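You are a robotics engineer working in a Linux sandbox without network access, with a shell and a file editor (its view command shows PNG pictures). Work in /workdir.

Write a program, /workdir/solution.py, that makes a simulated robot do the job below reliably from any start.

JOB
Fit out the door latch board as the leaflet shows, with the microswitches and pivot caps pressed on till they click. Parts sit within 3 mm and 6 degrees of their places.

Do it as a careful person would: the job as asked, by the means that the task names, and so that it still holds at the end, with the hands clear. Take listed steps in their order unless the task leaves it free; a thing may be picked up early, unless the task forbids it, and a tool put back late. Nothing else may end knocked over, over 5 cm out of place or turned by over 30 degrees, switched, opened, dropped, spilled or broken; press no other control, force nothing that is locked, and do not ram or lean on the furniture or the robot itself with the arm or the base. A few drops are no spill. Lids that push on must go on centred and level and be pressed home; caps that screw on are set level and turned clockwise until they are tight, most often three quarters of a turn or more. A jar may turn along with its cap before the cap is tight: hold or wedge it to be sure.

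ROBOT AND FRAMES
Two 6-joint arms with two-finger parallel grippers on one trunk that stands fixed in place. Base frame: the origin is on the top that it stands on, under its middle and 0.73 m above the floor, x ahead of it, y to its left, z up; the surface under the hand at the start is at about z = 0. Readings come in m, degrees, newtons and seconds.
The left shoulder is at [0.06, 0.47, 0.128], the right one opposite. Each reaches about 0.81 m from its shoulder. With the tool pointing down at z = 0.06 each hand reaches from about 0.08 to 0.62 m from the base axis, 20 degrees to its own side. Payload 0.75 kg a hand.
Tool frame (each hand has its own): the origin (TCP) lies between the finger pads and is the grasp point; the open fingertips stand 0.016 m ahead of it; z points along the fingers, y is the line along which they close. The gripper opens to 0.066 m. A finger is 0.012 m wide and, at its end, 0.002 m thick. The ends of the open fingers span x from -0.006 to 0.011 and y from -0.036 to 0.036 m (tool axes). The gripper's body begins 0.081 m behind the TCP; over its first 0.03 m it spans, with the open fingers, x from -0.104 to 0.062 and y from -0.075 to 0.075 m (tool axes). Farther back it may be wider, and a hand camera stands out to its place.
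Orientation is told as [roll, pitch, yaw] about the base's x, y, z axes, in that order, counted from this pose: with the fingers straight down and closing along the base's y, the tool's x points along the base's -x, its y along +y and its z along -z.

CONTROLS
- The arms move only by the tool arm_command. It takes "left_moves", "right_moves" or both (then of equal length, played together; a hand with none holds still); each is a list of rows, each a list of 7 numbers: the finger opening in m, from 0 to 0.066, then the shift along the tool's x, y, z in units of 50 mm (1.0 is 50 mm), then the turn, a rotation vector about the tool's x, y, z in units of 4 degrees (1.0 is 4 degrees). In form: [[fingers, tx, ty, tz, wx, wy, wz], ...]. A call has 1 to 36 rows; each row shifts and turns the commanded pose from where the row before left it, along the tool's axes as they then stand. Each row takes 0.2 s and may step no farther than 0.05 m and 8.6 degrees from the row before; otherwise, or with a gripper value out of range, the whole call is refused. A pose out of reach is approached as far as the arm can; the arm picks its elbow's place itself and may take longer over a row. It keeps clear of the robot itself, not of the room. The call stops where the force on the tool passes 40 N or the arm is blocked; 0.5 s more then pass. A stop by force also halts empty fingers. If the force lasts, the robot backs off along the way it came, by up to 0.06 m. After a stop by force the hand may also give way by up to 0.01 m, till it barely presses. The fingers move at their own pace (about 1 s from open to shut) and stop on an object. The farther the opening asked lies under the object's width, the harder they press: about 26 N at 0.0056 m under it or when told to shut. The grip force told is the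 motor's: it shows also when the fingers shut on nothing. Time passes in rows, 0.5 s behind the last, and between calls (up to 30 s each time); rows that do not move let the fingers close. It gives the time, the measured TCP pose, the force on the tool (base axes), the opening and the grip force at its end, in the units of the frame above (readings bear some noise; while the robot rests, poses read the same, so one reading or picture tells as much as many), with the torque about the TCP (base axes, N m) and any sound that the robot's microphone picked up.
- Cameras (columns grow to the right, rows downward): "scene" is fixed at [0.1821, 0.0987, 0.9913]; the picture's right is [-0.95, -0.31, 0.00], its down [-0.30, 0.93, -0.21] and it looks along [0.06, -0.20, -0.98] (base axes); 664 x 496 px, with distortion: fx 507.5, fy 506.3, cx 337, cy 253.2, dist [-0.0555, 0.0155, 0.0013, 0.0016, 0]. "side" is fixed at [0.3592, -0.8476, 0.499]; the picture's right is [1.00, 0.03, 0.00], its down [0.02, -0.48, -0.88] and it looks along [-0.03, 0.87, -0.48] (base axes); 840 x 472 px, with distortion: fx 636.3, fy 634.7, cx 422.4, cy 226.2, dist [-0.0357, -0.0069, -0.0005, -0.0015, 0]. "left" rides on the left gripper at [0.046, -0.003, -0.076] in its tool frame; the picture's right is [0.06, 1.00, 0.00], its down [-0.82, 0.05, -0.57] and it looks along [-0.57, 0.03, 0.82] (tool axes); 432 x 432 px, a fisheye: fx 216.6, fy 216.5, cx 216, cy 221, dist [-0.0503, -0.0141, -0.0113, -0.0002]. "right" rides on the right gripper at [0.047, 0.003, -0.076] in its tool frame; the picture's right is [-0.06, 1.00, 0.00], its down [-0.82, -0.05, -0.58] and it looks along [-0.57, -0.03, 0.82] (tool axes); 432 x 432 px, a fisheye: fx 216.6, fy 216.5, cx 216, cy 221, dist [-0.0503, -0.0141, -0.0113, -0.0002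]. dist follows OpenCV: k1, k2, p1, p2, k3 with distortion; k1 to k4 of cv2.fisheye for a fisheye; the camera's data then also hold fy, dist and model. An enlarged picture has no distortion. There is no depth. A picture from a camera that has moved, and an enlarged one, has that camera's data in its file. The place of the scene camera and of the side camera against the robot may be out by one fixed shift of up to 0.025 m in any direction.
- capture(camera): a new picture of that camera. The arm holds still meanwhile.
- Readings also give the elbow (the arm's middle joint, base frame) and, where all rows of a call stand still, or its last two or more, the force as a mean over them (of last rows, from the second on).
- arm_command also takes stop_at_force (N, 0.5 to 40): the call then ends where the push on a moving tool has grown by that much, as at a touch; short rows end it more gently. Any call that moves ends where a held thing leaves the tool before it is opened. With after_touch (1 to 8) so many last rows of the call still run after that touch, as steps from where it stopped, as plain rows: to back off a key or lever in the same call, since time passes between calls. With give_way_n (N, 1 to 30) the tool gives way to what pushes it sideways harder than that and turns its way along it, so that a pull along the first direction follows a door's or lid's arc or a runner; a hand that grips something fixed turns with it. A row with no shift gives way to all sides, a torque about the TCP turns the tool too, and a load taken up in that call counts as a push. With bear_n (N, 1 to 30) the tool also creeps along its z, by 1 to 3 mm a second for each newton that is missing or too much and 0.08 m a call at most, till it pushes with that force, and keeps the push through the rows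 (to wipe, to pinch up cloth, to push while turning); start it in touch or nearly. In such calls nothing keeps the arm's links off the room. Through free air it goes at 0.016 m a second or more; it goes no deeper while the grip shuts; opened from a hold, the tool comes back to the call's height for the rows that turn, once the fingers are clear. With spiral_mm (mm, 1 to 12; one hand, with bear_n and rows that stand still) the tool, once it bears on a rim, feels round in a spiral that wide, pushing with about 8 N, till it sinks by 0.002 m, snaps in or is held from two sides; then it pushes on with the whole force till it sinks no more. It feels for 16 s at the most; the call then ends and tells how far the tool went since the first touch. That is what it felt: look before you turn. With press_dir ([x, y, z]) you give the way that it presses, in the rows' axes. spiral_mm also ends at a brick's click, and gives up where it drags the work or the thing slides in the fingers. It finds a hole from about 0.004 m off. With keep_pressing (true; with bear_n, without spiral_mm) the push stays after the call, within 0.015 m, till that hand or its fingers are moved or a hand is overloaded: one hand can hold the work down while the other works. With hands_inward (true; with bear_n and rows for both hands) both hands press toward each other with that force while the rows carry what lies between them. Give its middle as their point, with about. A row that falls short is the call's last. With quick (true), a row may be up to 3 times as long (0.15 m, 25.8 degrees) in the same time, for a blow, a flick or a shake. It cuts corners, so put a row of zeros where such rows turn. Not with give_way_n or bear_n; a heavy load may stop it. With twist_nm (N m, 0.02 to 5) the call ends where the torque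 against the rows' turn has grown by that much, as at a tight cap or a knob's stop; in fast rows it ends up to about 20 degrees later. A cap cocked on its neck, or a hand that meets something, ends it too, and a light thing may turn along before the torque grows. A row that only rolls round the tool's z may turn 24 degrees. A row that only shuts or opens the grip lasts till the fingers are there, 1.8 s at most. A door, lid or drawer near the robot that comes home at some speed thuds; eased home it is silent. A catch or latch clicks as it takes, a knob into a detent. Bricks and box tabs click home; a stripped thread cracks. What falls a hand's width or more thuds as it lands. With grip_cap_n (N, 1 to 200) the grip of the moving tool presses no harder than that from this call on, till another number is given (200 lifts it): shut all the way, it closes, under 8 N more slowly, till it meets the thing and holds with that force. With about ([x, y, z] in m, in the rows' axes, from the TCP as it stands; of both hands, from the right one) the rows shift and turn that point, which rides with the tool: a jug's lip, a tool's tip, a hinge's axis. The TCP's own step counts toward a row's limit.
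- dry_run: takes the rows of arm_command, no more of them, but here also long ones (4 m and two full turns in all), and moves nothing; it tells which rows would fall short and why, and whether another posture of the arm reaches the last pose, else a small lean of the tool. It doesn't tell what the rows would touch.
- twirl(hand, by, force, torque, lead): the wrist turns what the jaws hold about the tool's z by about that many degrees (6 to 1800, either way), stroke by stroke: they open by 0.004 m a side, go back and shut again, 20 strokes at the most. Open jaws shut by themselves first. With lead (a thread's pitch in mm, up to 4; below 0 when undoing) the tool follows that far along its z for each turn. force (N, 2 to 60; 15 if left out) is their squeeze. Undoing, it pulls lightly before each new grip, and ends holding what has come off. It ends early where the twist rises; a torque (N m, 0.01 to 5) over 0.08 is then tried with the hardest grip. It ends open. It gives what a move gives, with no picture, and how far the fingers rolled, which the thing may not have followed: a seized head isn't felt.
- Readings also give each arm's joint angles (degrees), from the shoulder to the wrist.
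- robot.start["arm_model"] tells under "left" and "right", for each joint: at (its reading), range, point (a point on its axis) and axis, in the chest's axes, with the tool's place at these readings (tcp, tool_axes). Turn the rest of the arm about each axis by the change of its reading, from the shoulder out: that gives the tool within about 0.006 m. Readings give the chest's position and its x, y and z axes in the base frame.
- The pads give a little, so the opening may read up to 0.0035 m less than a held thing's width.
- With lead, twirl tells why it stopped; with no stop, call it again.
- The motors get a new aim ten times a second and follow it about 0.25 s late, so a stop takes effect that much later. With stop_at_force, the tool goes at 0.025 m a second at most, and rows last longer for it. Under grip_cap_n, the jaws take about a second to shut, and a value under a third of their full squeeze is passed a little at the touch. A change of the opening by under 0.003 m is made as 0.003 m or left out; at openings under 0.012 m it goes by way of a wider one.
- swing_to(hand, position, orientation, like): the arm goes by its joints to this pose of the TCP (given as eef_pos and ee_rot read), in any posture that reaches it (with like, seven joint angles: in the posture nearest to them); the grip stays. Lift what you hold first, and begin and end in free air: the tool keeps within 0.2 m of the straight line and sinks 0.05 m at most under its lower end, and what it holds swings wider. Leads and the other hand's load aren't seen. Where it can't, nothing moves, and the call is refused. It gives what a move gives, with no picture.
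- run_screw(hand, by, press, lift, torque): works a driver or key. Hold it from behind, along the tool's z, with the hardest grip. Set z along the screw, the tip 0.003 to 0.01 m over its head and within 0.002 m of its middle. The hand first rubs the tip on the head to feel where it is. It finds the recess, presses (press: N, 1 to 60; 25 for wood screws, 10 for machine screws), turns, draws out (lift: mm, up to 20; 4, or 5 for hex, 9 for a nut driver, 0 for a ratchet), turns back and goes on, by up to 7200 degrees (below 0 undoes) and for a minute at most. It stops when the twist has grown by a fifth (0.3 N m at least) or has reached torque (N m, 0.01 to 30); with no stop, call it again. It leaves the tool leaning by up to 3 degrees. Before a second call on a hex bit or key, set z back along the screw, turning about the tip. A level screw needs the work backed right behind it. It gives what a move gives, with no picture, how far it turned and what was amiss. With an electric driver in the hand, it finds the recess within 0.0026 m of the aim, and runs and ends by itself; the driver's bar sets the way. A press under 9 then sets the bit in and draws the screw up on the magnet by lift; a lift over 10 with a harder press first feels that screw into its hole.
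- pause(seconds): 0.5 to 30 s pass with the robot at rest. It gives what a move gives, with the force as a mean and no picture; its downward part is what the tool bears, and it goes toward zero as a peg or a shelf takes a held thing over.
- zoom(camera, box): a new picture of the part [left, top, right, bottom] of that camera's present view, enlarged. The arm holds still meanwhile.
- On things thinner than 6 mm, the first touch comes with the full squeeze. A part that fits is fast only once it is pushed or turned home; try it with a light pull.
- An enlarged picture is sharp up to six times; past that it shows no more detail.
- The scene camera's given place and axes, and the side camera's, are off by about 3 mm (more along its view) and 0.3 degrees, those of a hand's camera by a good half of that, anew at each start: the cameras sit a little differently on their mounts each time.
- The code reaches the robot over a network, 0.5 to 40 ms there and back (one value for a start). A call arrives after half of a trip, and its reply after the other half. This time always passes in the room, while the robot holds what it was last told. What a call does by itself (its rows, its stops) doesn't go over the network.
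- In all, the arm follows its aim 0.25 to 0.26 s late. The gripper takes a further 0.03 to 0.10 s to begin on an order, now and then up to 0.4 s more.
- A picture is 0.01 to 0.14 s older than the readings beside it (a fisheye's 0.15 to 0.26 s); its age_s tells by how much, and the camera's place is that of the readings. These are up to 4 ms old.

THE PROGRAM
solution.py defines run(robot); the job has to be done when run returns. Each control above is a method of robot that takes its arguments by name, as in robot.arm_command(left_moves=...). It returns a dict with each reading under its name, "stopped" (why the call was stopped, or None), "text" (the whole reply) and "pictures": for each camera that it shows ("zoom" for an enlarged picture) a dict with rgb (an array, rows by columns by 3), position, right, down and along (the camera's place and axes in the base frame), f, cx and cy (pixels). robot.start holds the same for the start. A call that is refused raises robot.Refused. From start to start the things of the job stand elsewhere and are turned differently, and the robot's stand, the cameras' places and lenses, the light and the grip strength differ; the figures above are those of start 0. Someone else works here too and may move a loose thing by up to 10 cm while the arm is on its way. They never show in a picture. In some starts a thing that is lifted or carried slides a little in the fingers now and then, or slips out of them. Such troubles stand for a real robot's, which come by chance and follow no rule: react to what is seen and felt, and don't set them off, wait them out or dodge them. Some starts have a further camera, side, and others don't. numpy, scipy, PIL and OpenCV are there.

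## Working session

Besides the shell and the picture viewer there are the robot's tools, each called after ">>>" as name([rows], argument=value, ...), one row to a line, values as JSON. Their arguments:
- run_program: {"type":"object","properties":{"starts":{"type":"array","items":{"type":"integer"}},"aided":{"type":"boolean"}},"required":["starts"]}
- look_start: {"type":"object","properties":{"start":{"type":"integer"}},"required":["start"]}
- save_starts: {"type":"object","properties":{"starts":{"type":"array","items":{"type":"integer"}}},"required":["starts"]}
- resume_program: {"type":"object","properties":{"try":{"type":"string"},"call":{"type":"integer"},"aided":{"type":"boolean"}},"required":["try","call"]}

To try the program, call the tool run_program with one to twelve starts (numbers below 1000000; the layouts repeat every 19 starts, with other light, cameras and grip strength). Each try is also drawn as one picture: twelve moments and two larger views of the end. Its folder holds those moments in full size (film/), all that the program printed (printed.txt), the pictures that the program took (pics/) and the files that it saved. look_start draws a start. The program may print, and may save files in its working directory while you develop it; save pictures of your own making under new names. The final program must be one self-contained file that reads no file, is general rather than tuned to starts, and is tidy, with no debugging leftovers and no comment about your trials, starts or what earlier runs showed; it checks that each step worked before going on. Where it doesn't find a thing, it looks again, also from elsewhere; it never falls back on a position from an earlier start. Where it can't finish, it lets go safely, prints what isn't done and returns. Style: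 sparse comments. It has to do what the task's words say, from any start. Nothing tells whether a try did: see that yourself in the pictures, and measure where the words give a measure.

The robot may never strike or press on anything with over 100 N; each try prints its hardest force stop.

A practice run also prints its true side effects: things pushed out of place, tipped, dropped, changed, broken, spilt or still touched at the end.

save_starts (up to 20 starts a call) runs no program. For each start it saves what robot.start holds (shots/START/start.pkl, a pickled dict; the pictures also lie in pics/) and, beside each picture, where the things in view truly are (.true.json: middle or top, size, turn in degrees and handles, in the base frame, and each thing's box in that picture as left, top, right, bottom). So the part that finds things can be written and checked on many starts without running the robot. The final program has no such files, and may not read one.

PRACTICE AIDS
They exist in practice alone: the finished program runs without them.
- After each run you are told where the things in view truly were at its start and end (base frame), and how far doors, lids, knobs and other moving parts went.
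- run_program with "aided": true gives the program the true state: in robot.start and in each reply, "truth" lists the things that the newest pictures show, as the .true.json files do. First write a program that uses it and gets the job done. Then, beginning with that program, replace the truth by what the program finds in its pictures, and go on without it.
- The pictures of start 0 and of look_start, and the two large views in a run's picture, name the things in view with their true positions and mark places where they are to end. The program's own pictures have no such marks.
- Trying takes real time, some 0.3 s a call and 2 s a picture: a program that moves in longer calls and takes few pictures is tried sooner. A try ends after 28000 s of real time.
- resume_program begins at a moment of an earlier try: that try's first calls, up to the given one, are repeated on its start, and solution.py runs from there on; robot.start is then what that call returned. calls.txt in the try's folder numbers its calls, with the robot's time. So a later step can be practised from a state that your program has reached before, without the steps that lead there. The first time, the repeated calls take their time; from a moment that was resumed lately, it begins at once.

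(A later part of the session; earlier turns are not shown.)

```bash
cd /workdir && ls && wc -l src/*.py && cat src/a_geom.py src/b_models.py
```

```text
dev
pics
runs
shots
solution.py
src
src_v1
start0
v
  172 src/a_geom.py
   79 src/b_models.py
  165 src/c_view.py
   62 src/d_table.py
  227 src/e_arm.py
   89 src/f_parts.py
   94 src/g_room.py
  492 src/h_job.py
 1380 total
"""Fits out the door latch board: three microswitches, two latch levers, two pivot caps.

Lengths are in mm. Poses are 4 x 4 matrices. Parts and board are found by fitting their
edges to pictures; every fine move is judged in the hand camera's own frame.
"""
import copy
import itertools

import cv2
import numpy as np
from scipy.optimize import least_squares
from scipy.spatial import ConvexHull
from scipy.spatial.transform import Rotation

norm = np.linalg.norm
UP = np.array([0.0, 0.0, 1.0])
PIXEL_ORIGIN = -0.5
EDGE_CONTRAST = 8.0


# ---------------------------------------------------------------- poses

def pose(p=(0, 0, 0), R=None):
    T = np.eye(4)
    T[:3, 3] = p
    if R is not None:
        T[:3, :3] = R
    return T


def rot(degrees):
    return Rotation.from_rotvec(np.asarray(degrees, float), degrees=True).as_matrix()


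def flat(x, y, z=0.0, yaw=0.0):
    return pose((x, y, z), rot([0, 0, yaw]))


def inv(T):
    return pose(-T[:3, :3].T @ T[:3, 3], T[:3, :3].T)


def raised(T, z):
    return pose((0, 0, z)) @ T


def at_height(T, z):
    return raised(T, z - T[2, 3])


def nudge(d):
    return pose(d[:3], rot(d[3:]))


def twist(T):
    return np.r_[T[:3, 3], Rotation.from_matrix(T[:3, :3]).as_rotvec(degrees=True)]


def offset(A, B):
    """From pose A to pose B: shift and turn, along the outer axes."""
    return np.r_[B[:3, 3] - A[:3, 3], twist(B @ inv(A))[3:]]


def apply(T, X):
    return np.asarray(X, float) @ T[:3, :3].T + T[:3, 3]


def yaw_of(T):
    return np.degrees(np.arctan2(T[1, 0], T[0, 0]))


def tilt_of(T):
    return np.degrees(np.arccos(np.clip(T[2, 2], -1, 1)))


def wrap(degrees):
    return (degrees + 180) % 360 - 180


def unit(v):
    return v / (norm(v, axis=-1, keepdims=True) + 1e-12)


# ---------------------------------------------------------------- shapes

def box(x0, x1, y0, y1, z0, z1, r=0.0):
    if r == 0:
        return np.array(list(itertools.product((x0, x1), (y0, y1), (z0, z1))), float)
    arc = [(np.cos(a), np.sin(a)) for a in np.radians([0, 22.5, 45, 67.5, 90])]
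    octant = np.array([d for c, s in arc[:-1] for d in ((c, s, 0), (0, c, s), (s, 0, c))])
    signs = box(-1, 1, -1, 1, -1, 1)
    core = box(x0 + r, x1 - r, y0 + r, y1 - r, z0 + r, z1 - r)
    return (core[:, None] + r * signs[:, None] * octant).reshape(-1, 3)


def ring(x, y, z, r, n=32):
    a = np.arange(n) * 2 * np.pi / n
    return np.c_[x + r * np.cos(a), y + r * np.sin(a), np.full(n, float(z))]


def lathe(x, y, profile, n=32):
    return np.vstack([ring(x, y, z, r, n) for r, z in profile])


def slab(hx, hy, r, z0, z1):
    a = np.radians(np.linspace(0, 90, 6))
    corner = np.c_[hx - r + r * np.cos(a), hy - r + r * np.sin(a)]
    outline = np.vstack([corner * s for s in ((1, 1), (-1, 1), (-1, -1), (1, -1))])
    return np.vstack([np.c_[outline, np.full(len(outline), float(z))] for z in (z0, z1)])


class Shape:
    """Convex solids, and closed marks (outline, normal) on their faces."""

    def __init__(self, solids, marks=(), spacing=1.0):
        self.solids = solids
        self.vertices = np.vstack(list(solids) + [m for m, _ in marks])
        self.planes, edges, first = [], [], 0
        for k, V in enumerate(solids):
            hull = ConvexHull(V)
            self.planes.append(np.unique(hull.equations.round(5), axis=0))
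            normals = hull.equations[:, :3]
            for a, (corners, neighbours) in enumerate(zip(hull.simplices, hull.neighbors)):
                for c, b in enumerate(neighbours):
                    bend = normals[a] @ normals[b]
                    if a < b and bend < 0.9999:
                        i, j = np.delete(corners, c) + first
                        edges.append((i, j, k, bend < 0.88, *normals[a], *normals[b]))
            first += len(V)
        for outline, normal in marks:
            n = len(outline)
            edges += [(first + i, first + (i + 1) % n, -1, True, *normal, *normal) for i in range(n)]
            first += n
        edges = np.array(edges, float)
        ends = edges[:, :2].astype(int)
        length = norm(self.vertices[ends[:, 1]] - self.vertices[ends[:, 0]], axis=1)
        count = np.floor(length / spacing + (np.arange(len(ends)) * 0.618) % 1).astype(int)
        which = np.repeat(np.arange(len(ends)), count)
        self.ends = ends[which]
        self.along = np.concatenate([(np.arange(n) + 0.5) / n for n in count if n])[:, None]
        A, B = self.vertices[self.ends[:, 0]], self.vertices[self.ends[:, 1]]
        self.points, self.tangents = A + self.along * (B - A), unit(B - A)
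        self.owner, self.sharp = edges[which, 2].astype(int), edges[which, 3] > 0
        self.normals = edges[which, 4:].reshape(-1, 2, 3)
        corners = np.vstack(solids)
        self.centre = (corners.min(0) + corners.max(0)) / 2
        self.radius = norm(corners - self.centre, axis=1).max()

    def hides(self, X, eye, owner=None, grow=-0.02):
        """Which of the points X a solid hides from the eye."""
        hidden = np.zeros(len(X), bool)
        ray = unit(eye - X)
        for k, (V, planes) in enumerate(zip(self.solids, self.planes)):
            middle = V.mean(0)
            near = norm(np.cross(middle - X, ray), axis=1) < norm(V - middle, axis=1).max() + abs(grow)
            near = np.flatnonzero(near & ~hidden & (True if owner is None else owner != k))
            out = X[near] @ planes[:, :3].T + planes[:, 3] - grow
            rate = ray[near] @ planes[:, :3].T
            t = -out / np.where(np.abs(rate) < 1e-9, 1e-9, rate)
            enter = np.where(rate < 0, t, 0).max(1, initial=0)
            leave = np.where(rate >= 0, t, np.inf).min(1, initial=np.inf)
            hidden[near] = (leave > enter + 0.05) & (enter < norm(eye - X[near], axis=1))
        return hidden

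    def distance(self, X):
        """How near points come, roughly; below 0 inside."""
        return min((X @ planes[:, :3].T + planes[:, 3]).max(1).min() for planes in self.planes)

    def visible(self, eye):
        facing = np.einsum('nij,nj->ni', self.normals, eye - self.points) > 0
        i = np.flatnonzero((facing[:, 0] != facing[:, 1]) | (self.sharp & facing[:, 0]))
        return i[~self.hides(self.points[i], eye, self.owner[i])]


# ---------------------------------------------------------------- the board and its parts

PLATE, PAD, PIN_TOP, POST_TOP, HUB = 17.0, 20.0, 27.3, 38.2, 14.0
SEATS = {'grey': flat(-78, 21, PAD), 'red': flat(12, -4, PAD, 90), 'blue': flat(84, 21, PAD)}
POSTS = ((-40, -14), (52, -14))
HOLES = ((11, 5), (-11, -5))


def board_shape(spacing):
    solids = [box(-139, 139, -51, 51, 0, 13.8, 0.85), box(-117.6, 117.6, -38, 38, 13.8, PLATE),
              box(-117.6, 117.6, 36.25, 38, PLATE, 20)]
    solids += [box(a, b, -38, -35.65, PLATE, 26) for a, b in ((-117.6, -97.2), (-78.8, 72.8), (91.2, 117.6))]
    catch = ((-18.05, PLATE), (-15.5, PLATE), (-15.5, 26.6), (-16.9, 30.2), (-18.05, 30.2))
    for seat in SEATS.values():
        T = pose((0, 0, -PAD)) @ seat
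        solids.append(apply(T, box(-14.7, 14.7, -8.75, 8.75, PLATE, PAD)))
        solids.append(apply(T, [(x, y, z) for y in (-7, 7) for x, z in catch]))
        solids += [apply(T, lathe(x, y, [(1.45, PAD), (1.45, PIN_TOP - 1.4), (0.67, PIN_TOP)], 24)) for x, y in HOLES]
    solids += [lathe(x, y, [(2.92, PLATE), (2.92, POST_TOP - 1.2), (2.0, POST_TOP)]) for x, y in POSTS]
    solids += [lathe(x, y, [(1.78, PLATE), (1.78, 22.5), (0.72, 24)], 24) for x in (-68, 87) for y in (-21.2, -6.8)]
    screws = [(x, y, 13.8) for x in (-131, 131) for y in (-43, 43)] + [(-108, -22, PLATE), (108, -22, PLATE)]
    dome = np.radians([0, 25, 45, 65, 85])
    solids += [lathe(x, y, zip(3.8 * np.cos(dome), z + 2.4 * np.sin(dome)), 24) for x, y, z in screws]
    return Shape(solids, spacing=spacing)


def switch_shape(spacing):
    solids = [slab(15, 9, 1.75, 0, 11), box(-10, -6, -12, -8, 3.45, 7.55, 0.7)]
    solids += [box(14, 24.9, y - 0.4, y + 0.4, 2.45, 8.5) for y in (-5, 5)]
    return Shape(solids, [(ring(x, y, 11, 1.75, 24), UP) for x, y in HOLES], spacing)


def lever_shape(x0, x1, nose, spacing):
    solids = [lathe(0, 0, [(7.5, 0), (7.5, HUB - 0.6), (6.9, HUB)], 48), box(x0, x1, -4, 4, 0, 6.9, 0.7),
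              box(nose - 4, nose + 4, 3, 20, 0, 9.9, 1.2)]
    return Shape(solids, [(ring(0, 0, HUB, 3.27), UP)], spacing)


def cap_shape(spacing):
    return Shape([lathe(0, 0, [(7.5, 0), (7.5, 10.3), (6.07, 11.95)], 48)], spacing=spacing)


BOARD = board_shape(1.5)
BOARD_TOP = Shape([box(-138.6, 138.6, -50.6, 50.6, 13.3, 13.8)], spacing=2)
BOARD_BULK = Shape([box(-139, 139, -51, 51, -20, 13.8), box(-118, 118, -38, 38, 0, 30)], spacing=50)
SWITCH, CAP = switch_shape(0.6), cap_shape(0.5)
ORANGE, YELLOW = lever_shape(-54, -5, -46, 0.7), lever_shape(-25, 40, 24, 0.7)


# The hand's frame lies between the fingertips, z up along the fingers, the camera on its -x side.
FINGERTIPS = pose((3.4, 0, 16), np.diag([-1.0, 1, -1]))
PAD_MIDDLE = 1.5


def finger(gap, length):
    tip = np.array([(5, 0, 0), (-5, 0, 0), (-5, 1.57, 0), (5, 1.57, 0)])
    taper = np.array([(0.36, 0.101, 1), (-0.18, 0.101, 1), (-0.18, 0.494, 1), (0.36, 0.494, 1)])
    return np.vstack([tip, tip + length * taper]) + (0, gap / 2 - 0.08, 0)


def both_sides(*solids):
    return [V * (1, side, 1) for V in solids for side in (1, -1)]


def finger_ends(gap):
    return np.vstack(both_sides(box(-7.6, 9.4, gap / 2, gap / 2 + 3, 0, 0)[::2]))


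def finger_edges(gap):
    return np.vstack(both_sides(*(finger(gap, length)[4:] for length in range(0, 17, 2))))


def jaws(gap):
    return both_sides(finger(gap, 80), box(-28, 12, 9, 38, 55, 88) + (0, gap / 2, 0))


HOUSING = Shape([box(-62, 110, -30, 30, 95, 170), box(-35, 35, -77, 77, 95, 170)], spacing=20).points
```

```bash
cd /workdir && cat src/c_view.py src/d_table.py src/e_arm.py
```

```text
# ---------------------------------------------------------------- pictures and edge fitting

class View:
    def __init__(self, picture):
        self.rgb = np.asarray(picture['rgb'])
        self.h, self.w = self.rgb.shape[:2]
        u, _, vt = np.linalg.svd(np.array([picture[k] for k in ('right', 'down', 'along')], float).T)
        self.T = pose(1000 * np.asarray(picture['position'], float), u @ vt)
        self.f = np.array([picture['f'], picture.get('fy', picture['f'])], float)
        self.c = np.array([picture['cx'], picture['cy']], float) + PIXEL_ORIGIN
        self.dist = picture.get('dist')
        self.fisheye = picture.get('model') == 'fisheye'
        self.image = cv2.GaussianBlur(self.rgb.astype(np.float32), (0, 0), 0.7)
        self.blocked = np.zeros((self.h, self.w), bool)

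    def project(self, X):
        """Pixels of points given in the camera's frame."""
        X = np.atleast_2d(X)
        if self.fisheye:
            r = np.hypot(X[:, 0], X[:, 1]) + 1e-9
            a = np.minimum(np.arctan2(r, X[:, 2]), 1.25)
            bent = a * (1 + sum(k * a ** (2 * i + 2) for i, k in enumerate(self.dist)))
            return X[:, :2] * (bent / r)[:, None] * self.f + self.c
        x, y = (X[:, :2] / np.maximum(X[:, 2:], 1e-3)).T
        if self.dist is not None:
            k1, k2, p1, p2, k3 = self.dist
            r2 = np.minimum(x * x + y * y, 1.5)
            g = 1 + r2 * (k1 + r2 * (k2 + r2 * k3))
            x, y = (x * g + 2 * p1 * x * y + p2 * (r2 + 2 * x * x),
                    y * g + 2 * p2 * x * y + p1 * (r2 + 2 * y * y))
        return np.c_[x, y] * self.f + self.c

    def inside(self, uv, margin=3):
        ok = (uv >= margin).all(1) & (uv < (self.w - 1 - margin, self.h - 1 - margin)).all(1)
        if self.fisheye:
            ok &= norm(uv - (self.w / 2, self.h / 2), axis=1) < self.w / 2 - 10
        return ok

    def clear(self, uv, margin=3):
        ok = self.inside(uv, margin)
        x, y = np.rint(uv[ok]).astype(int).T
        ok[ok] = ~self.blocked[y, x]
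        return ok

    def block(self, solids, T, margin):
        """Marks what convex solids, posed at T in the camera's frame, cover."""
        mask = np.zeros((self.h, self.w), np.uint8)
        t = np.linspace(0, 1, 12)[:, None, None, None]
        for V in solids:
            X = apply(T, (t * V[:, None] + (1 - t) * V).reshape(-1, 3))
            uv = np.clip(self.project(X[X[:, 2] > 3]), -9000, 9000)
            cv2.fillConvexPoly(mask, cv2.convexHull(np.rint(uv).astype(np.int32)), 1)
        self.blocked |= cv2.dilate(mask, np.ones((2 * margin + 1,) * 2, np.uint8)) > 0

    def sample(self, uv, image=None):
        image = self.image if image is None else image
        grid = uv.reshape(len(uv), -1, 2).astype(np.float32)
        out = cv2.remap(image, grid[..., 0], grid[..., 1], cv2.INTER_LINEAR, borderMode=cv2.BORDER_REPLICATE)
        return out.reshape(uv.shape[:-1] + image.shape[2:])

    def outline(self, shape, T, others=()):
        """Visible edge points of a shape posed at T in the camera's frame: index, pixel, normal."""
        i = shape.visible(inv(T)[:3, 3])
        X = apply(T, shape.points[i])
        uv = self.project(X)
        step = self.project(X + 0.05 * shape.tangents[i] @ T[:3, :3].T) - uv
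        ok = self.clear(uv) & (X[:, 2] > 5) & (norm(step, axis=1) > 0.015 * self.f[0] / norm(X, axis=1))
        for other, To, grow in others:
            ok[ok] = ~other.hides(apply(inv(To), X[ok]), inv(To)[:3, 3], grow=grow)
        return i[ok], uv[ok], unit(step[ok])[:, ::-1] * (1, -1)

    def edges(self, uv, normal, reach):
        """Places and strengths of the colour steps along each normal."""
        s = np.arange(-reach - 1.5, reach + 1.6, 0.5)
        side = np.array([-1.0, 0.0, 1.0])[:, None] * (normal[:, ::-1] * (1, -1))[:, None, None]
        line = self.sample(uv[:, None, None] + s[:, None, None] * normal[:, None, None] + side).mean(2)
        g = norm(line[:, 4:] - line[:, :-4], axis=2) / np.sqrt(line[:, 2:-2].mean(2) / 128 + 0.1)
        a, b, c = g[:, :-2], g[:, 1:-1], g[:, 2:]
        peak = (b > a) & (b >= c)
        shifts = s[3:-3] + 0.25 * (a - c) / np.where(peak, a - 2 * b + c, -1)
        return shifts, np.where(peak, b, 0)


def match(shifts, strength, now, width):
    """The likeliest edge for each model point: its place, and a weight."""
    firm = strength ** 2 / (strength ** 2 + EDGE_CONTRAST ** 2)
    score = firm * np.sqrt(strength) / (1 + ((shifts - now[:, None]) / width) ** 2)
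    best = (np.arange(len(shifts)), score.argmax(1))
    return shifts[best], firm[best]


class Fit:
    def __init__(self, T, quality=0.0, count=0, information=None):
        self.T, self.quality, self.count, self.information = T, quality, count, information


def fit_shape(shape, views, T, spread, reaches=(8, 5, 3, 2), others=(), prior=None):
    """Refines the pose T of a shape in pictures taken from one place.

    spread tells how far T (or prior) may be out, along and about the shape's own axes.
    """
    prior = T if prior is None else prior
    stiff = np.diag(1 / np.asarray(spread, float) ** 2)
    H = stiff
    for reach in reaches:
        found = []
        for view in views:
            i, uv, normal = view.outline(shape, T, others)
            if len(i):
                found.append((view, shape.points[i], uv, normal, *view.edges(uv, normal, reach)))
        if not found:
            return Fit(T)
        for width in np.geomspace(reach / 2, max(reach / 5, 0.6), 4):
            H, b, good, count = stiff.copy(), -stiff @ twist(inv(prior) @ T), 0.0, 0
            for view, P, uv, normal, shifts, strength in found:
                def shift(d):
                    return ((view.project(apply(T @ nudge(d), P)) - uv) * normal).sum(1)
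                now = shift(np.zeros(6))
                J = np.array([shift(d) - now for d in 0.01 * np.eye(6)]).T / 0.01
                hit, firm = match(shifts, strength, now, width)
                miss = hit - now
                weight = firm / (1 + (miss / width) ** 2) ** 2 / (3 * width) ** 2
                H += J.T @ (J * weight[:, None])
                b += J.T @ (weight * miss)
                good += (firm * (np.abs(miss) < 1.2)).sum()
                count += len(P)
            T = T @ nudge(np.linalg.solve(H, b))
    return Fit(T, good / count, count, H - stiff)


def search_shape(shape, view, starts, span, others=(), keep=3):
    """Slides each start pose over the picture by up to span pixels; gives the best as (score, pose)."""
    cell = max(1.0, span / 20)
    small = cv2.resize(cv2.GaussianBlur(view.image, (0, 0), 0.5 * cell), None, fx=1 / cell, fy=1 / cell)
    gx, gy = (cv2.Sobel(small, cv2.CV_32F, *d) / 4 for d in ((1, 0), (0, 1)))
    light = np.sqrt(small.mean(2) / 128 + 0.1)
    n = int(span / cell)
    maps = []
    for a in np.arange(12) * np.pi / 12:
        g = norm(gx * np.cos(a) + gy * np.sin(a), axis=2) / light
        across = norm(gy * np.cos(a) - gx * np.sin(a), axis=2) / light
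        g = np.maximum(g - 1.5 * across, 0)
        maps.append(np.pad(g / (g + 2 * EDGE_CONTRAST), n + 2).astype(np.float32))
    windows = np.lib.stride_tricks.sliding_window_view(np.array(maps), (2 * n + 1, 2 * n + 1), (1, 2))
    results = []
    for T in starts:
        i, uv, normal = view.outline(shape, T, others)
        if len(i) < 12:
            continue
        some = slice(None, None, len(i) // 400 + 1)
        x, y = np.rint((uv[some] + 0.5) / cell + 1.5).astype(int).T
        k = np.rint(np.arctan2(normal[some, 1], normal[some, 0]) * 12 / np.pi).astype(int) % 12
        score = windows[k, y, x].mean(0)
        dy, dx = np.array(np.unravel_index(score.argmax(), score.shape)) - n
        X = apply(T, shape.points[i].mean(0))
        J = np.array([view.project(apply(pose(R=rot(w)), X))[0] for w in np.eye(3)]) - view.project(X)
        results.append((score.max(), pose(R=rot(np.linalg.pinv(J.T) @ (cell * dx, cell * dy))) @ T))
    return sorted(results, key=lambda r: -r[0])[:keep]


def spun(T, centre, angles):
    """T turned about the line of sight to a point of the shape."""
    return [pose(R=rot(a * unit(apply(T, centre)))) @ T for a in angles]


# ---------------------------------------------------------------- the table seen from above

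def against_mat(rgb, seen):
    """Log hue (red and blue over green) and log brightness, both counted from the green mat's."""
    tone = np.log(rgb + 6)
    hue = np.dstack([tone[..., 0] - tone[..., 1], tone[..., 2] - tone[..., 1]])
    light = tone.mean(2)
    green = seen & (hue.mean(2) < -0.1) & (hue.max(2) < 0.03)
    if green.sum() < 20:
        green = np.ones_like(green)
    return hue - np.median(hue[green], axis=0), light - np.median(light[green])


def mat_view(view):
    """The view with nothing in it but the mat's borders."""
    hue, _ = against_mat(view.image, ~view.blocked)
    plain = copy.copy(view)
    plain.image = cv2.GaussianBlur(60 + 100 * (hue.mean(2) > 0.11).astype(np.float32), (0, 0), 1.0)
    plain.image = np.dstack([plain.image] * 3)
    return plain


class Plan:
    """A picture laid flat on the table: one cell for every `cell` mm, rows along x."""

    def __init__(self, view, T, area, cell, z=7.0):
        self.origin, self.cell = np.array([area[0], area[2]], float), cell
        x, y = np.meshgrid(np.arange(area[0], area[1], cell), np.arange(area[2], area[3], cell), indexing='ij')
        X = apply(inv(T), np.c_[x.ravel(), y.ravel(), np.full(x.size, z)])
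        uv = view.project(X)
        self.seen = (view.clear(uv, 1) & (X[:, 2] > 0.3 * norm(X, axis=1))).reshape(x.shape)
        self.rgb = view.sample(uv.reshape(x.shape + (2,)))
        self.hue, self.light = against_mat(self.rgb, self.seen)
        self.mat = self.seen & (norm(self.hue, axis=2) < 0.13) & (self.light > -0.75) & (self.light < 0.4)

    def place(self, cells):
        return self.origin + self.cell * np.asarray(cells, float)

    def covered(self, T, hx, hy):
        """The cells under a rectangle posed at T."""
        X = np.abs((self.place(np.dstack(np.indices(self.seen.shape))) - T[:2, 3]) @ T[:2, :2])
        return (X[..., 0] < hx) & (X[..., 1] < hy)


def board_guess(plan):
    """Where a bright slab of the board's size lies in the bare mat."""
    white = (~plan.mat & plan.seen & (plan.light > 0.25)).astype(np.float32)
    mat = plan.mat.astype(np.float32)
    n = int(175 / plan.cell)
    x, y = np.mgrid[-n:n + 1, -n:n + 1] * plan.cell
    best = (-1, None)
    for yaw in range(-180, 0, 3):
        c, s = np.cos(np.radians(yaw)), np.sin(np.radians(yaw))
        u, v = np.abs(c * x + s * y), np.abs(c * y - s * x)
        masks = ((u < 118) & (v < 37), (u < 140) & (v < 50), (u < 160) & (v < 70) & ((u > 146) | (v > 56)))
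        score = sum(cv2.filter2D(layer, -1, (m / m.sum()).astype(np.float32), borderType=cv2.BORDER_CONSTANT)
                    for layer, m in zip((white, plan.seen - mat, mat), masks))
        if score.max() > best[0]:
            best = (score.max(), flat(*plan.place(np.unravel_index(score.argmax(), score.shape)), 0, yaw))
    return best


# ---------------------------------------------------------------- arms

class Setback(Exception):
    """A step didn't work out."""


def frame_round(lens, X, half):
    """The box to enlarge round a point given in the camera's frame."""
    half = min(half, lens.w / 2) * np.array([1, lens.h / lens.w])
    middle = np.clip(lens.project(X)[0], half, (lens.w, lens.h) - half)
    return [int(round(v)) for v in np.r_[middle - half, middle + half]]


class Arm:
    """One arm. q holds its joint readings, aim the joints it is told, trim what the readings are out by."""

    JOINTS = [0, 1, 3, 4, 5, 6]
    TRIM_SPREAD = np.array([15, 15, 2, 1.3, 1.2, 1, 3, 2, 2, 1, 1, 1, 0.3, 0.3, 0.3])

    def __init__(self, robot, side):
        self.robot, self.side = robot, side
        model, chest = robot.start['arm_model'][side], robot.start['chest position']
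        self.zero, self.limits = (np.array(model[key])[self.JOINTS] for key in ('at', 'range'))
        self.axes = unit(np.array(model['axis'])[self.JOINTS])
        self.pivots = 1000 * (np.array(model['point'])[self.JOINTS] + chest)
        self.flange = pose(1000 * np.add(model['tcp'], chest),
                           Rotation.from_matrix(np.array(model['tool_axes']).T).as_matrix())
        self.trim, self.clicked = np.zeros(15), False
        self.load = self.held = None
        self.read(robot.start)
        self.aim, self.opening = self.q.copy(), 66.0
        self.lens = View(robot.start['pictures'][side])
        self.mount = inv(self.hand()) @ self.lens.T
        self.rest = flat(self.pivots[0, 0] + 140, 0.915 * self.pivots[0, 1], 235)

    def tool(self, q):
        """The tool's pose as it would read, and its Jacobian (per degree)."""
        T, axes, pivots = np.eye(4), [], []
        for R, axis, pivot in zip(rot(self.axes * (q - self.zero)[:, None]), self.axes, self.pivots):
            axes.append(T[:3, :3] @ axis)
            pivots.append(apply(T, pivot))
            T = T @ pose(pivot - R @ pivot, R)
        T = T @ self.flange
        return T, np.vstack([np.radians(np.cross(axes, T[:3, 3] - pivots)).T, np.transpose(axes)])

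    def hand(self, q=None, trim=None):
        q, trim = self.q if q is None else q, self.trim if trim is None else trim
        return pose(trim[:3]) @ self.tool(q + trim[3:9])[0] @ FINGERTIPS @ nudge(trim[9:])

    def eye(self):
        return self.hand() @ self.mount

    def solve(self, H, near=None):
        """Joint readings that put the hand at H, or None."""
        goal = pose(-self.trim[:3]) @ H @ inv(FINGERTIPS @ nudge(self.trim[9:]))
        q = np.array([45.0, 20, 80, 0, 80, 0]) if near is None else near + self.trim[3:9]
        for _ in range(40):
            T, J = self.tool(q)
            error = offset(T, goal)
            if np.abs(error).max() < 1e-3:
                q = wrap(q - self.trim[3:9])
                inside = (q > self.limits[:, 0] + 2).all() and (q < self.limits[:, 1] - 2).all()
                return q if inside and q[2] > 15 else None
            step = np.linalg.solve(J.T @ J + 1e-4 * np.eye(6), J.T @ error)
            q = q + step * min(1, 20 / np.abs(step[:5]).max())
        return None

    def within_reach(self, H):
        """H, drawn in toward the shoulder as far as needed."""
        inward = unit((self.pivots[0] - H[:3, 3]) * (1, 1, 0))
        for by in range(0, 60, 3):
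            q = self.solve(pose(by * inward) @ H)
            if q is not None and q[2] > 22:
                return pose(by * inward) @ H
        raise Setback('out of reach')

    def read(self, reply):
        reading = {key[len(self.side) + 1:]: value for key, value in reply.items() if key.startswith(self.side + '_')}
        R = Rotation.from_euler('xyz', reading['ee_rot'], degrees=True).as_matrix() @ FINGERTIPS[:3, :3]
        q = np.array(reading['joint angles'])[self.JOINTS]
        T, J = self.tool(q)
        weight = np.array([10, 10, 10, 25, 25, 25])
        error = offset(T, pose(1000 * np.array(reading['eef_pos']), R))
        self.q = q + np.linalg.lstsq(np.vstack([J * weight[:, None], 30 * np.eye(6)]),
                                     np.r_[error * weight, np.zeros(6)], rcond=None)[0]
        self.gap, self.force = 1000 * reading['finger_gap'], np.array(reading['ft_force'])
        self.reply = reply
        return self.listen(reply)

    def listen(self, reply):
        sounds = [line for line in reply['text'].splitlines() if line.startswith('heard')]
        self.clicked |= any('snap' in line or 'click' in line for line in sounds)
        if sounds: print('   ', remarks(reply), reply.get('t'))  #DEV
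        return reply

    def play(self, path, opening=None, **options):
        """Runs through joint aims, a row each. Tells whether it got to the end."""
        self.opening = self.opening if opening is None else opening
        for first in range(0, len(path), 36):
            aims = path[first:first + 36]
            poses = [self.tool(q)[0] for q in [self.aim] + aims]
            rows = [[self.opening / 1000] + (twist(inv(A) @ B) / (50, 50, 50, 4, 4, 4)).tolist()
                    for A, B in zip(poses, poses[1:])]
            reply = self.read(self.robot.arm_command(**{self.side + '_moves': rows}, **options))
            if reply['stopped'] or 'out of reach' in reply['text']:
                print('   stop:', reply['stopped'], '|', remarks(reply), reply['t'])  #DEV
                self.aim = self.q.copy()
                return False
            self.aim = aims[-1]
            LOG.append((self.side, self.aim, self.q, self.force, reply[self.side + '_ft_torque'], reply['t']))  #DEV
        return True

    def run(self, path, opening=None):
        if path is None:
            raise Setback('out of reach')
        through = self.play(path + path[-1:], opening)
        if self.load and self.gap < self.load.width - 6:
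            raise Setback('it slipped out of the fingers')
        if not through:
            raise Setback('the arm was stopped')

    def grip(self, opening):
        self.play([self.aim] * 3, opening)

    def wait(self, seconds):
        return self.read(self.robot.pause(seconds=seconds))

    def line(self, A, B, qa, pace):
        """Joint steps along a straight line from A to B, or None."""
        qb = self.solve(B)
        if qb is None:
            return None
        turn = (qb - qa) @ self.tool(qa)[1][5]
        turn += wrap(yaw_of(B) - yaw_of(A) - turn)
        lean = twist(inv(flat(0, 0, 0, turn) @ A) @ B)[3:]
        n = int(np.ceil(max(norm(B[:3, 3] - A[:3, 3]) / pace, (abs(turn) + norm(lean)) / 7, 1)))
        path = [qa]
        for t in np.arange(1, n + 1) / n:
            q = self.solve(pose((1 - t) * A[:3, 3] + t * B[:3, 3], rot([0, 0, t * turn]) @ A[:3, :3] @ rot(t * lean)), path[-1])
            if q is None or np.abs(q - path[-1]).max() > 60:
                return None
            path.append(q)
        return path[1:]

    def move(self, H, opening=None, pace=25):
        """Tells the hand straight to H; it comes to rest some mm off."""
        self.run(self.line(self.hand(self.aim), H, self.aim, pace), opening)

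    def shift(self, H, pace=8, opening=None):
        """Moves the aim by as much as the hand is short of H."""
        path = self.line(self.hand(), H, self.q, pace)
        self.run(path and [q + self.aim - self.q for q in path], opening)

    def settle(self, H, across=1.5, height=1.5, angle=1.0, tries=6):
        """Works the soft joints up to H."""
        for _ in range(tries):
            miss = offset(self.hand(), H)
            if norm(miss[:2]) < across and abs(miss[2]) < height and np.abs(miss[3:]).max() < angle:
                return True
            self.shift(H)
        return False

    def relax(self):
        """Takes the push off what the hand touches."""
        q = self.solve(raised(self.hand(), 2), self.q)
        q = self.q if q is None else q
        self.play([self.aim + t * (q - self.aim) for t in (0.34, 0.67, 1)])

    def anchor(self):
        """Tells the arm its present aim outright, since stops leave it uncertain."""
        T = self.tool(self.aim)[0]
        angles = Rotation.from_matrix(T[:3, :3] @ FINGERTIPS[:3, :3]).as_euler('xyz', degrees=True)
        self.read(self.robot.swing_to(hand=self.side, position=(T[:3, 3] / 1000).tolist(), orientation=angles.tolist(),
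                                      like=np.insert(self.q, 2, 0).tolist()))

    def look(self, X=None, half=None):
        """A picture, whole or enlarged round a point of the hand's frame, with the fingers blocked out."""
        if X is None:
            view = View(self.listen(self.robot.capture(camera=self.side))['pictures'][self.side])
        else:
            corners = frame_round(self.lens, apply(inv(self.mount), X), half)
            view = View(self.listen(self.robot.zoom(camera=self.side, box=corners))['pictures']['zoom'])
        view.block(jaws(self.gap), inv(self.mount), 3 if X is None else 5)
        return view

    def look_about(self, X=None, half=None):
        """As look, with the point given in the room."""
        return self.look() if X is None else self.look(apply(inv(self.hand()), X), half)

    def find_fingers(self):
        """Places the camera against the open fingertips."""
        views = [self.look(), self.look((0, 0, 8), 95)]
        shape, told = Shape(both_sides(finger(self.gap, 35)), spacing=0.7), inv(self.mount)
        spread = (5, 5, 5, 0.15, 0.15, 0.15)
        for view in views:
            view.blocked[:] = False
        fit = max((fit_shape(shape, views[:1], pose(d) @ told, spread, (14, 10, 7, 5, 3), prior=told)
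                   for d in itertools.product((-3.5, 0, 3.5), (-3.5, 0, 3.5), (-6, 0, 6))), key=lambda fit: fit.quality)
        fit = fit_shape(shape, views, fit.T, spread, (5, 3, 2), prior=told)
        print('   fingers', round(fit.quality, 2), twist(inv(told) @ fit.T).round(1))  #DEV
        if fit.quality > 0.48:
            self.mount = inv(fit.T)
        return fit.quality > 0.48

    def learn(self, board, sightings):
        """Fits the trim to joint readings, each with the board's fit in the camera. Gives how badly each agrees."""
        poses, scales = [], []
        for _, fit in sightings:
            H, *near = (board @ inv(self.mount @ fit.T @ nudge(d)) for d in np.vstack([np.zeros(6), 0.01 * np.eye(6)]))
            J = np.array([offset(H, other) for other in near]).T / 0.01
            doubt = 4 * J @ np.linalg.inv(fit.information + 1e-3 * np.eye(6)) @ J.T + np.diag([0.35] * 3 + [0.12] * 3) ** 2
            poses.append(H)
            scales.append(np.linalg.inv(np.linalg.cholesky(doubt)))

        def misses(trim):
            return np.array([S @ offset(self.hand(q, trim), H) for (q, _), H, S in zip(sightings, poses, scales)])

        self.trim = np.zeros(15)
        for tolerance in (1e3, 30, 10, 4, 2, 2, 2):
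            now = misses(self.trim)
            weight = np.repeat(1 / np.sqrt(1 + (now ** 2).mean(1) / tolerance ** 2), 6)
            J = np.array([(misses(self.trim + d) - now).ravel() for d in 1e-3 * np.eye(15)]).T / 1e-3
            self.trim = self.trim - np.linalg.lstsq(np.vstack([J * weight[:, None], np.diag(1 / self.TRIM_SPREAD)]),
                                                    np.r_[now.ravel() * weight, self.trim / self.TRIM_SPREAD], rcond=None)[0]
        return np.sqrt((misses(self.trim) ** 2).mean(1))
```

```bash
cd /workdir && cat src/f_parts.py src/g_room.py
```

```text
# ---------------------------------------------------------------- parts

HUES = {'grey': (0.2, 0.15), 'red': (0.9, 0.05), 'blue': (0.05, 0.5), 'orange': (0.76, -0.36),
        'yellow': (0.32, -0.7), 'mat': (0, 0)}
TINTS = {'grey': (0.19, 0.14, 0.04), 'red': (0.72, 0.07, 0), 'blue': (0.07, 0.4, 0), 'orange': (0.48, -0.16, 0),
         'yellow': (0.2, -0.33, 0.06), 'black': (0.14, 0.06, -0.23)}


class Part:
    """goal is its pose on the board, place its pose in the room, grip the fingertips' point on it."""

    def __init__(self, name, colour, shape, goal):
        self.name, self.colour, self.shape, self.goal = name, colour, shape, goal
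        self.place, self.threaded, self.fitted, self.failed_holds = None, False, False, []
        if shape is SWITCH:
            self.width, self.grip, self.height, self.entry = 18, (4, 0, 4), 11, PIN_TOP - PAD
            self.face = box(-6, 6, -6, 6, 11, 11)
        elif shape is CAP:
            self.width, self.grip, self.height, self.entry = 15, (0, 0, 4.5), 12, POST_TOP - PLATE - HUB
            self.face = box(-3, 3, -3, 3, 12, 12)
        else:
            self.width, self.grip, self.height, self.entry = 15, (0, 0, 5), HUB, POST_TOP - PLATE
            self.face = np.vstack([box(-22, -14, -1, 1, 7, 7), ring(0, 0, HUB, 5.2, 6)])
        self.turns = range(0, 360, 30) if shape is CAP else (0, 180)
        self.opening, self.clicks = self.width + 14, shape in (SWITCH, CAP)

    def hold(self, turn, lean=(0, 0, 0), aside=0):
        """The hand's pose in the part's frame, with the open fingertips clear of the table."""
        H = pose(self.grip, rot(lean)) @ flat(0, 0, 0, turn) @ pose((-PAD_MIDDLE, aside, 0))
        return raised(H, max(1.5 - apply(H, finger_ends(self.opening))[:, 2].min(), 0))

    def misgiving(self, hold):
        """What speaks against a hold: a finger that bites too high, or a like hold that failed."""
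        middle = apply(inv(hold), self.grip)[1]
        bite = self.height - apply(hold, [(0, middle + side * self.width / 2, 0) for side in (1, -1)])[:, 2].max()
        apart = [norm(apply(hold, (PAD_MIDDLE, 0, 20)) - apply(H, (PAD_MIDDLE, 0, 20))) + 16 * norm(np.cross(hold[:3, 1], H[:3, 1]))
                 for H in self.failed_holds]
        return max(4 - bite, 0) ** 2 + sum(8 * max(1 - d / 6, 0) for d in apart)

    def looks_right(self, view, T):
        uv = view.project(apply(T, self.face))
        if not view.clear(uv).any():
            return False
        hue, _ = against_mat(view.image, ~view.blocked)
        hue = np.median(view.sample(uv[view.clear(uv)], hue), axis=0)
        return min(HUES, key=lambda name: norm(hue - HUES[name])) == self.colour


def parts_in_order():
    parts = [Part(f'{colour} microswitch', colour, SWITCH, seat) for colour, seat in SEATS.items()]
    parts += [Part(f'{colour} latch lever', colour, shape, flat(*post, PLATE))
              for colour, shape, post in zip(('orange', 'yellow'), (ORANGE, YELLOW), POSTS)]
    return parts + [Part(f'{which} pivot cap', 'grey', CAP, flat(*post, PLATE + HUB))
                    for which, post in zip(('first', 'second'), POSTS)]


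def blobs(plan, part):
    """Middles of the patches that stand out on all sides and have the part's colour, likeliest first."""
    size = part.shape.radius / plan.cell
    colour = np.dstack([plan.hue, 0.35 * plan.light, plan.mat | ~plan.seen]).astype(np.float32)
    colour = cv2.GaussianBlur(colour, (0, 0), min(size / 5, 4 / plan.cell))
    n, (h, w) = int(size + 7 / plan.cell), plan.seen.shape
    padded = np.pad(colour, ((n, n), (n, n), (0, 0)), 'edge')
    around = np.array([padded[i:i + h, j:j + w] for i, j in np.rint(ring(n, n, 0, n, 24)[:, :2]).astype(int)])
    colour, tint = colour[..., :3], np.array(TINTS['black' if part.shape is CAP else part.colour])
    change = norm(around[..., :3] - colour, axis=3)
    stands_out = np.minimum(np.maximum(change[:12], change[12:]).min(0) / (norm(colour, axis=2) + 0.03), 1)
    likeness = np.exp(4 * (unit(colour) @ unit(tint) - 1) - np.log(norm(colour, axis=2) / norm(tint) + 1e-3) ** 2)
    score = (plan.seen * stands_out * likeness * (0.3 + 0.7 * around[..., 3].mean(0))).astype(np.float32)
    spread = cv2.GaussianBlur(score, (0, 0), size / 3)
    score = cv2.dilate(score, np.ones((n | 1, n | 1), np.uint8))
    peaks = np.argwhere((spread >= cv2.dilate(spread, np.ones((n | 1, n | 1), np.uint8))) & (score > 0.25))
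    return plan.place(peaks[np.argsort(-(score + spread)[tuple(peaks.T)])])


def fit_lying(part, view, eye, guess, span, any_way=False, slack=1.0):
    """Fits a part that lies flat, near a guess, in a view from the camera pose eye."""
    centre = pose(part.shape.centre * (1, 1, 0))
    turns = [0] if part.shape is CAP else range(0, 360, 8) if any_way else (-6, 0, 6, 174, 180, 186)
    starts = [inv(eye) @ guess @ centre @ flat(0, 0, 0, turn) @ inv(centre) for turn in turns]
    fits = []
    for _, T in search_shape(part.shape, view, starts, span * view.f[0] / norm(starts[0][:3, 3]), keep=4):
        ray = eye[:3, :3] @ T[:3, 3]
        level = inv(eye) @ flat(*(eye[:3, 3] + ray * (guess[2, 3] - eye[2, 3]) / ray[2]), yaw_of(eye @ T))
        spread = (8, 8, 1.5 * slack, 0.15 * slack, 0.15 * slack, 0.01 if part.shape is CAP else 8)
        fits.append(fit_shape(part.shape, [view], level, spread, (10, 7, 5, 3, 2)))
    return max(fits, key=lambda fit: fit.quality, default=Fit(starts[0]))


# ---------------------------------------------------------------- the room, from the scene camera

class Room:
    """The board, the parts and what stands in the way. The table is at z = 0."""

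    AREA = (-40, 760, -620, 620)

    def __init__(self, robot):
        self.robot, self.parts = robot, parts_in_order()
        self.lens = View(robot.start['pictures']['scene'])
        self.eye, self.board, self.plan, self.tall = self.lens.T, None, None, None

    def look(self, X=None, half=None):
        if X is None:
            return View(self.robot.capture(camera='scene')['pictures']['scene'])
        corners = frame_round(self.lens, apply(inv(self.eye), X), half)
        return View(self.robot.zoom(camera='scene', box=corners)['pictures']['zoom'])

    def find_board(self):
        whole = self.look()
        _, guess = board_guess(Plan(whole, self.eye, (0, 640, -480, 480), 4, 15))
        scale = self.lens.f[0] / norm(guess[:3, 3] - self.eye[:3, 3])
        views = [self.look(apply(guess, (x, 0, 15)), half * scale) for x, half in ((0, 220), (-70, 115), (70, 115))]
        border, T = mat_view(views[0]), inv(self.eye) @ guess
        T = search_shape(BOARD_TOP, border, spun(T, BOARD.centre, (-2, 0, 2)), 40)[0][1]
        T = fit_shape(BOARD_TOP, [border], T, (20, 20, 20, 0.3, 0.3, 2), (20, 12, 8, 5)).T
        fit = max((fit_shape(BOARD, views, T @ flat(0, 0, 0, turn), (20, 20, 20, 0.3, 0.3, 2)) for turn in (0, 180)),
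                  key=lambda fit: fit.quality)
        print('board', round(fit.quality, 2), twist(self.eye @ fit.T).round(1))  #DEV
        if fit.quality < 0.55:
            return False
        board = self.eye @ fit.T
        self.eye = pose((0, 0, -board[2, 3])) @ self.eye
        self.board = flat(*board[:2, 3], 0, yaw_of(board))
        self.plan = Plan(whole, self.eye, self.AREA, 4, 0)
        self.map_tall(self.plan)
        return True

    def map_tall(self, plan):
        """Distances to the big things that stand at the far side, such as the leaflet."""
        taken = (~plan.mat & ~plan.covered(self.board, 150, 62)) & ((plan.light > 0.2) | (plan.hue.mean(2) > 0.1) | ~plan.seen)
        taken = cv2.morphologyEx(taken.astype(np.uint8), cv2.MORPH_OPEN, np.ones((11, 11), np.uint8))
        taken[:int((self.board[0, 3] + 60 - self.AREA[0]) / plan.cell)] = 0
        _, labels = cv2.connectedComponents(taken)
        tall = np.isin(labels, [k for k in labels[-1] if k]).astype(np.uint8)
        self.tall = plan.cell * (cv2.distanceTransform(1 - tall, cv2.DIST_L2, 5) - cv2.distanceTransform(tall, cv2.DIST_L2, 5))

    def headroom(self, arm, H):
        """How far the hand's body is from the leaflet, which leans away, and from the robot's own posts."""
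        body = apply(H, np.vstack([HOUSING, *both_sides(finger(arm.opening, 60))]))
        cells = np.rint((body[:, :2] - 0.45 * body[:, 2:] * (1, 0) - self.AREA[::2]) / 4).astype(int)
        leaflet = self.tall[tuple(np.clip(cells, 0, np.subtract(self.tall.shape, 1)).T)].min()
        body = body[:, :2] - arm.trim[:2]
        return min(leaflet, norm(body, axis=1).min() - 45, norm(body - arm.pivots[0, :2], axis=1).min() - 75)

    def elbow_room(self, X, but=None):
        """How far points are from the board and from the loose parts."""
        gaps = [BOARD_BULK.distance(apply(inv(self.board), X))]
        for part in self.parts:
            if part is not but and part.place is not None and norm(X[0] - part.place[:3, 3]) < 140:
                gaps.append(part.shape.distance(apply(inv(part.place), X)))
        return min(gaps)

    def is_free(self, spot, radius, but):
        """Whether a disc of the table was bare mat at the last look, and no part has come to it since."""
        plan = self.plan
        cells = np.rint((ring(*spot, radius, 24)[:, :2] - plan.origin) / plan.cell).astype(int)
        patch = plan.mat[cells[:, 0].min():cells[:, 0].max(), cells[:, 1].min():cells[:, 1].max()]
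        return patch.mean() > 0.9 and self.elbow_room(spot[None], but) > radius

    def find(self, part, look, eye, tries=8):
        """Looks the table over for a part, with a camera that stands at eye."""
        whole = look()
        known = [apply(p.place, p.shape.centre)[:2] for p in self.parts if p is not part and p.place is not None]

        def vacant(spot):
            beside = np.abs(apply(inv(self.board), (*spot, 0))[:2]) > (139, 51)
            return beside.any() and all(norm(spot - other) > 12 for other in known)

        span, best = 8 + part.shape.radius / 2, (0.7 if part.shape is CAP else 0.55, None)
        for spot in [spot for spot in blobs(Plan(whole, eye, self.AREA, 2), part) if vacant(spot)][:tries]:
            centre = np.array([*spot, 6])
            view = look(centre, np.clip(whole.f[0] * (part.shape.radius + span) / norm(centre - eye[:3, 3]), whole.w / 12, 130))
            fit = fit_lying(part, view, eye, flat(*spot) @ pose(-part.shape.centre * (1, 1, 0)), span, any_way=True, slack=2)
            place = eye @ fit.T
            print('   find', part.name, spot.round(), round(fit.quality, 2), part.looks_right(view, fit.T), (apply(place, part.shape.centre)[:2] - spot).round())  #DEV
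            if fit.quality > best[0] and part.looks_right(view, fit.T) and vacant(apply(place, part.shape.centre)[:2]):
                best = (fit.quality, flat(*place[:2, 3], 0, yaw_of(place)))
                if fit.quality > 0.75:
                    break
        part.place = best[1]
        return part.place is not None
```

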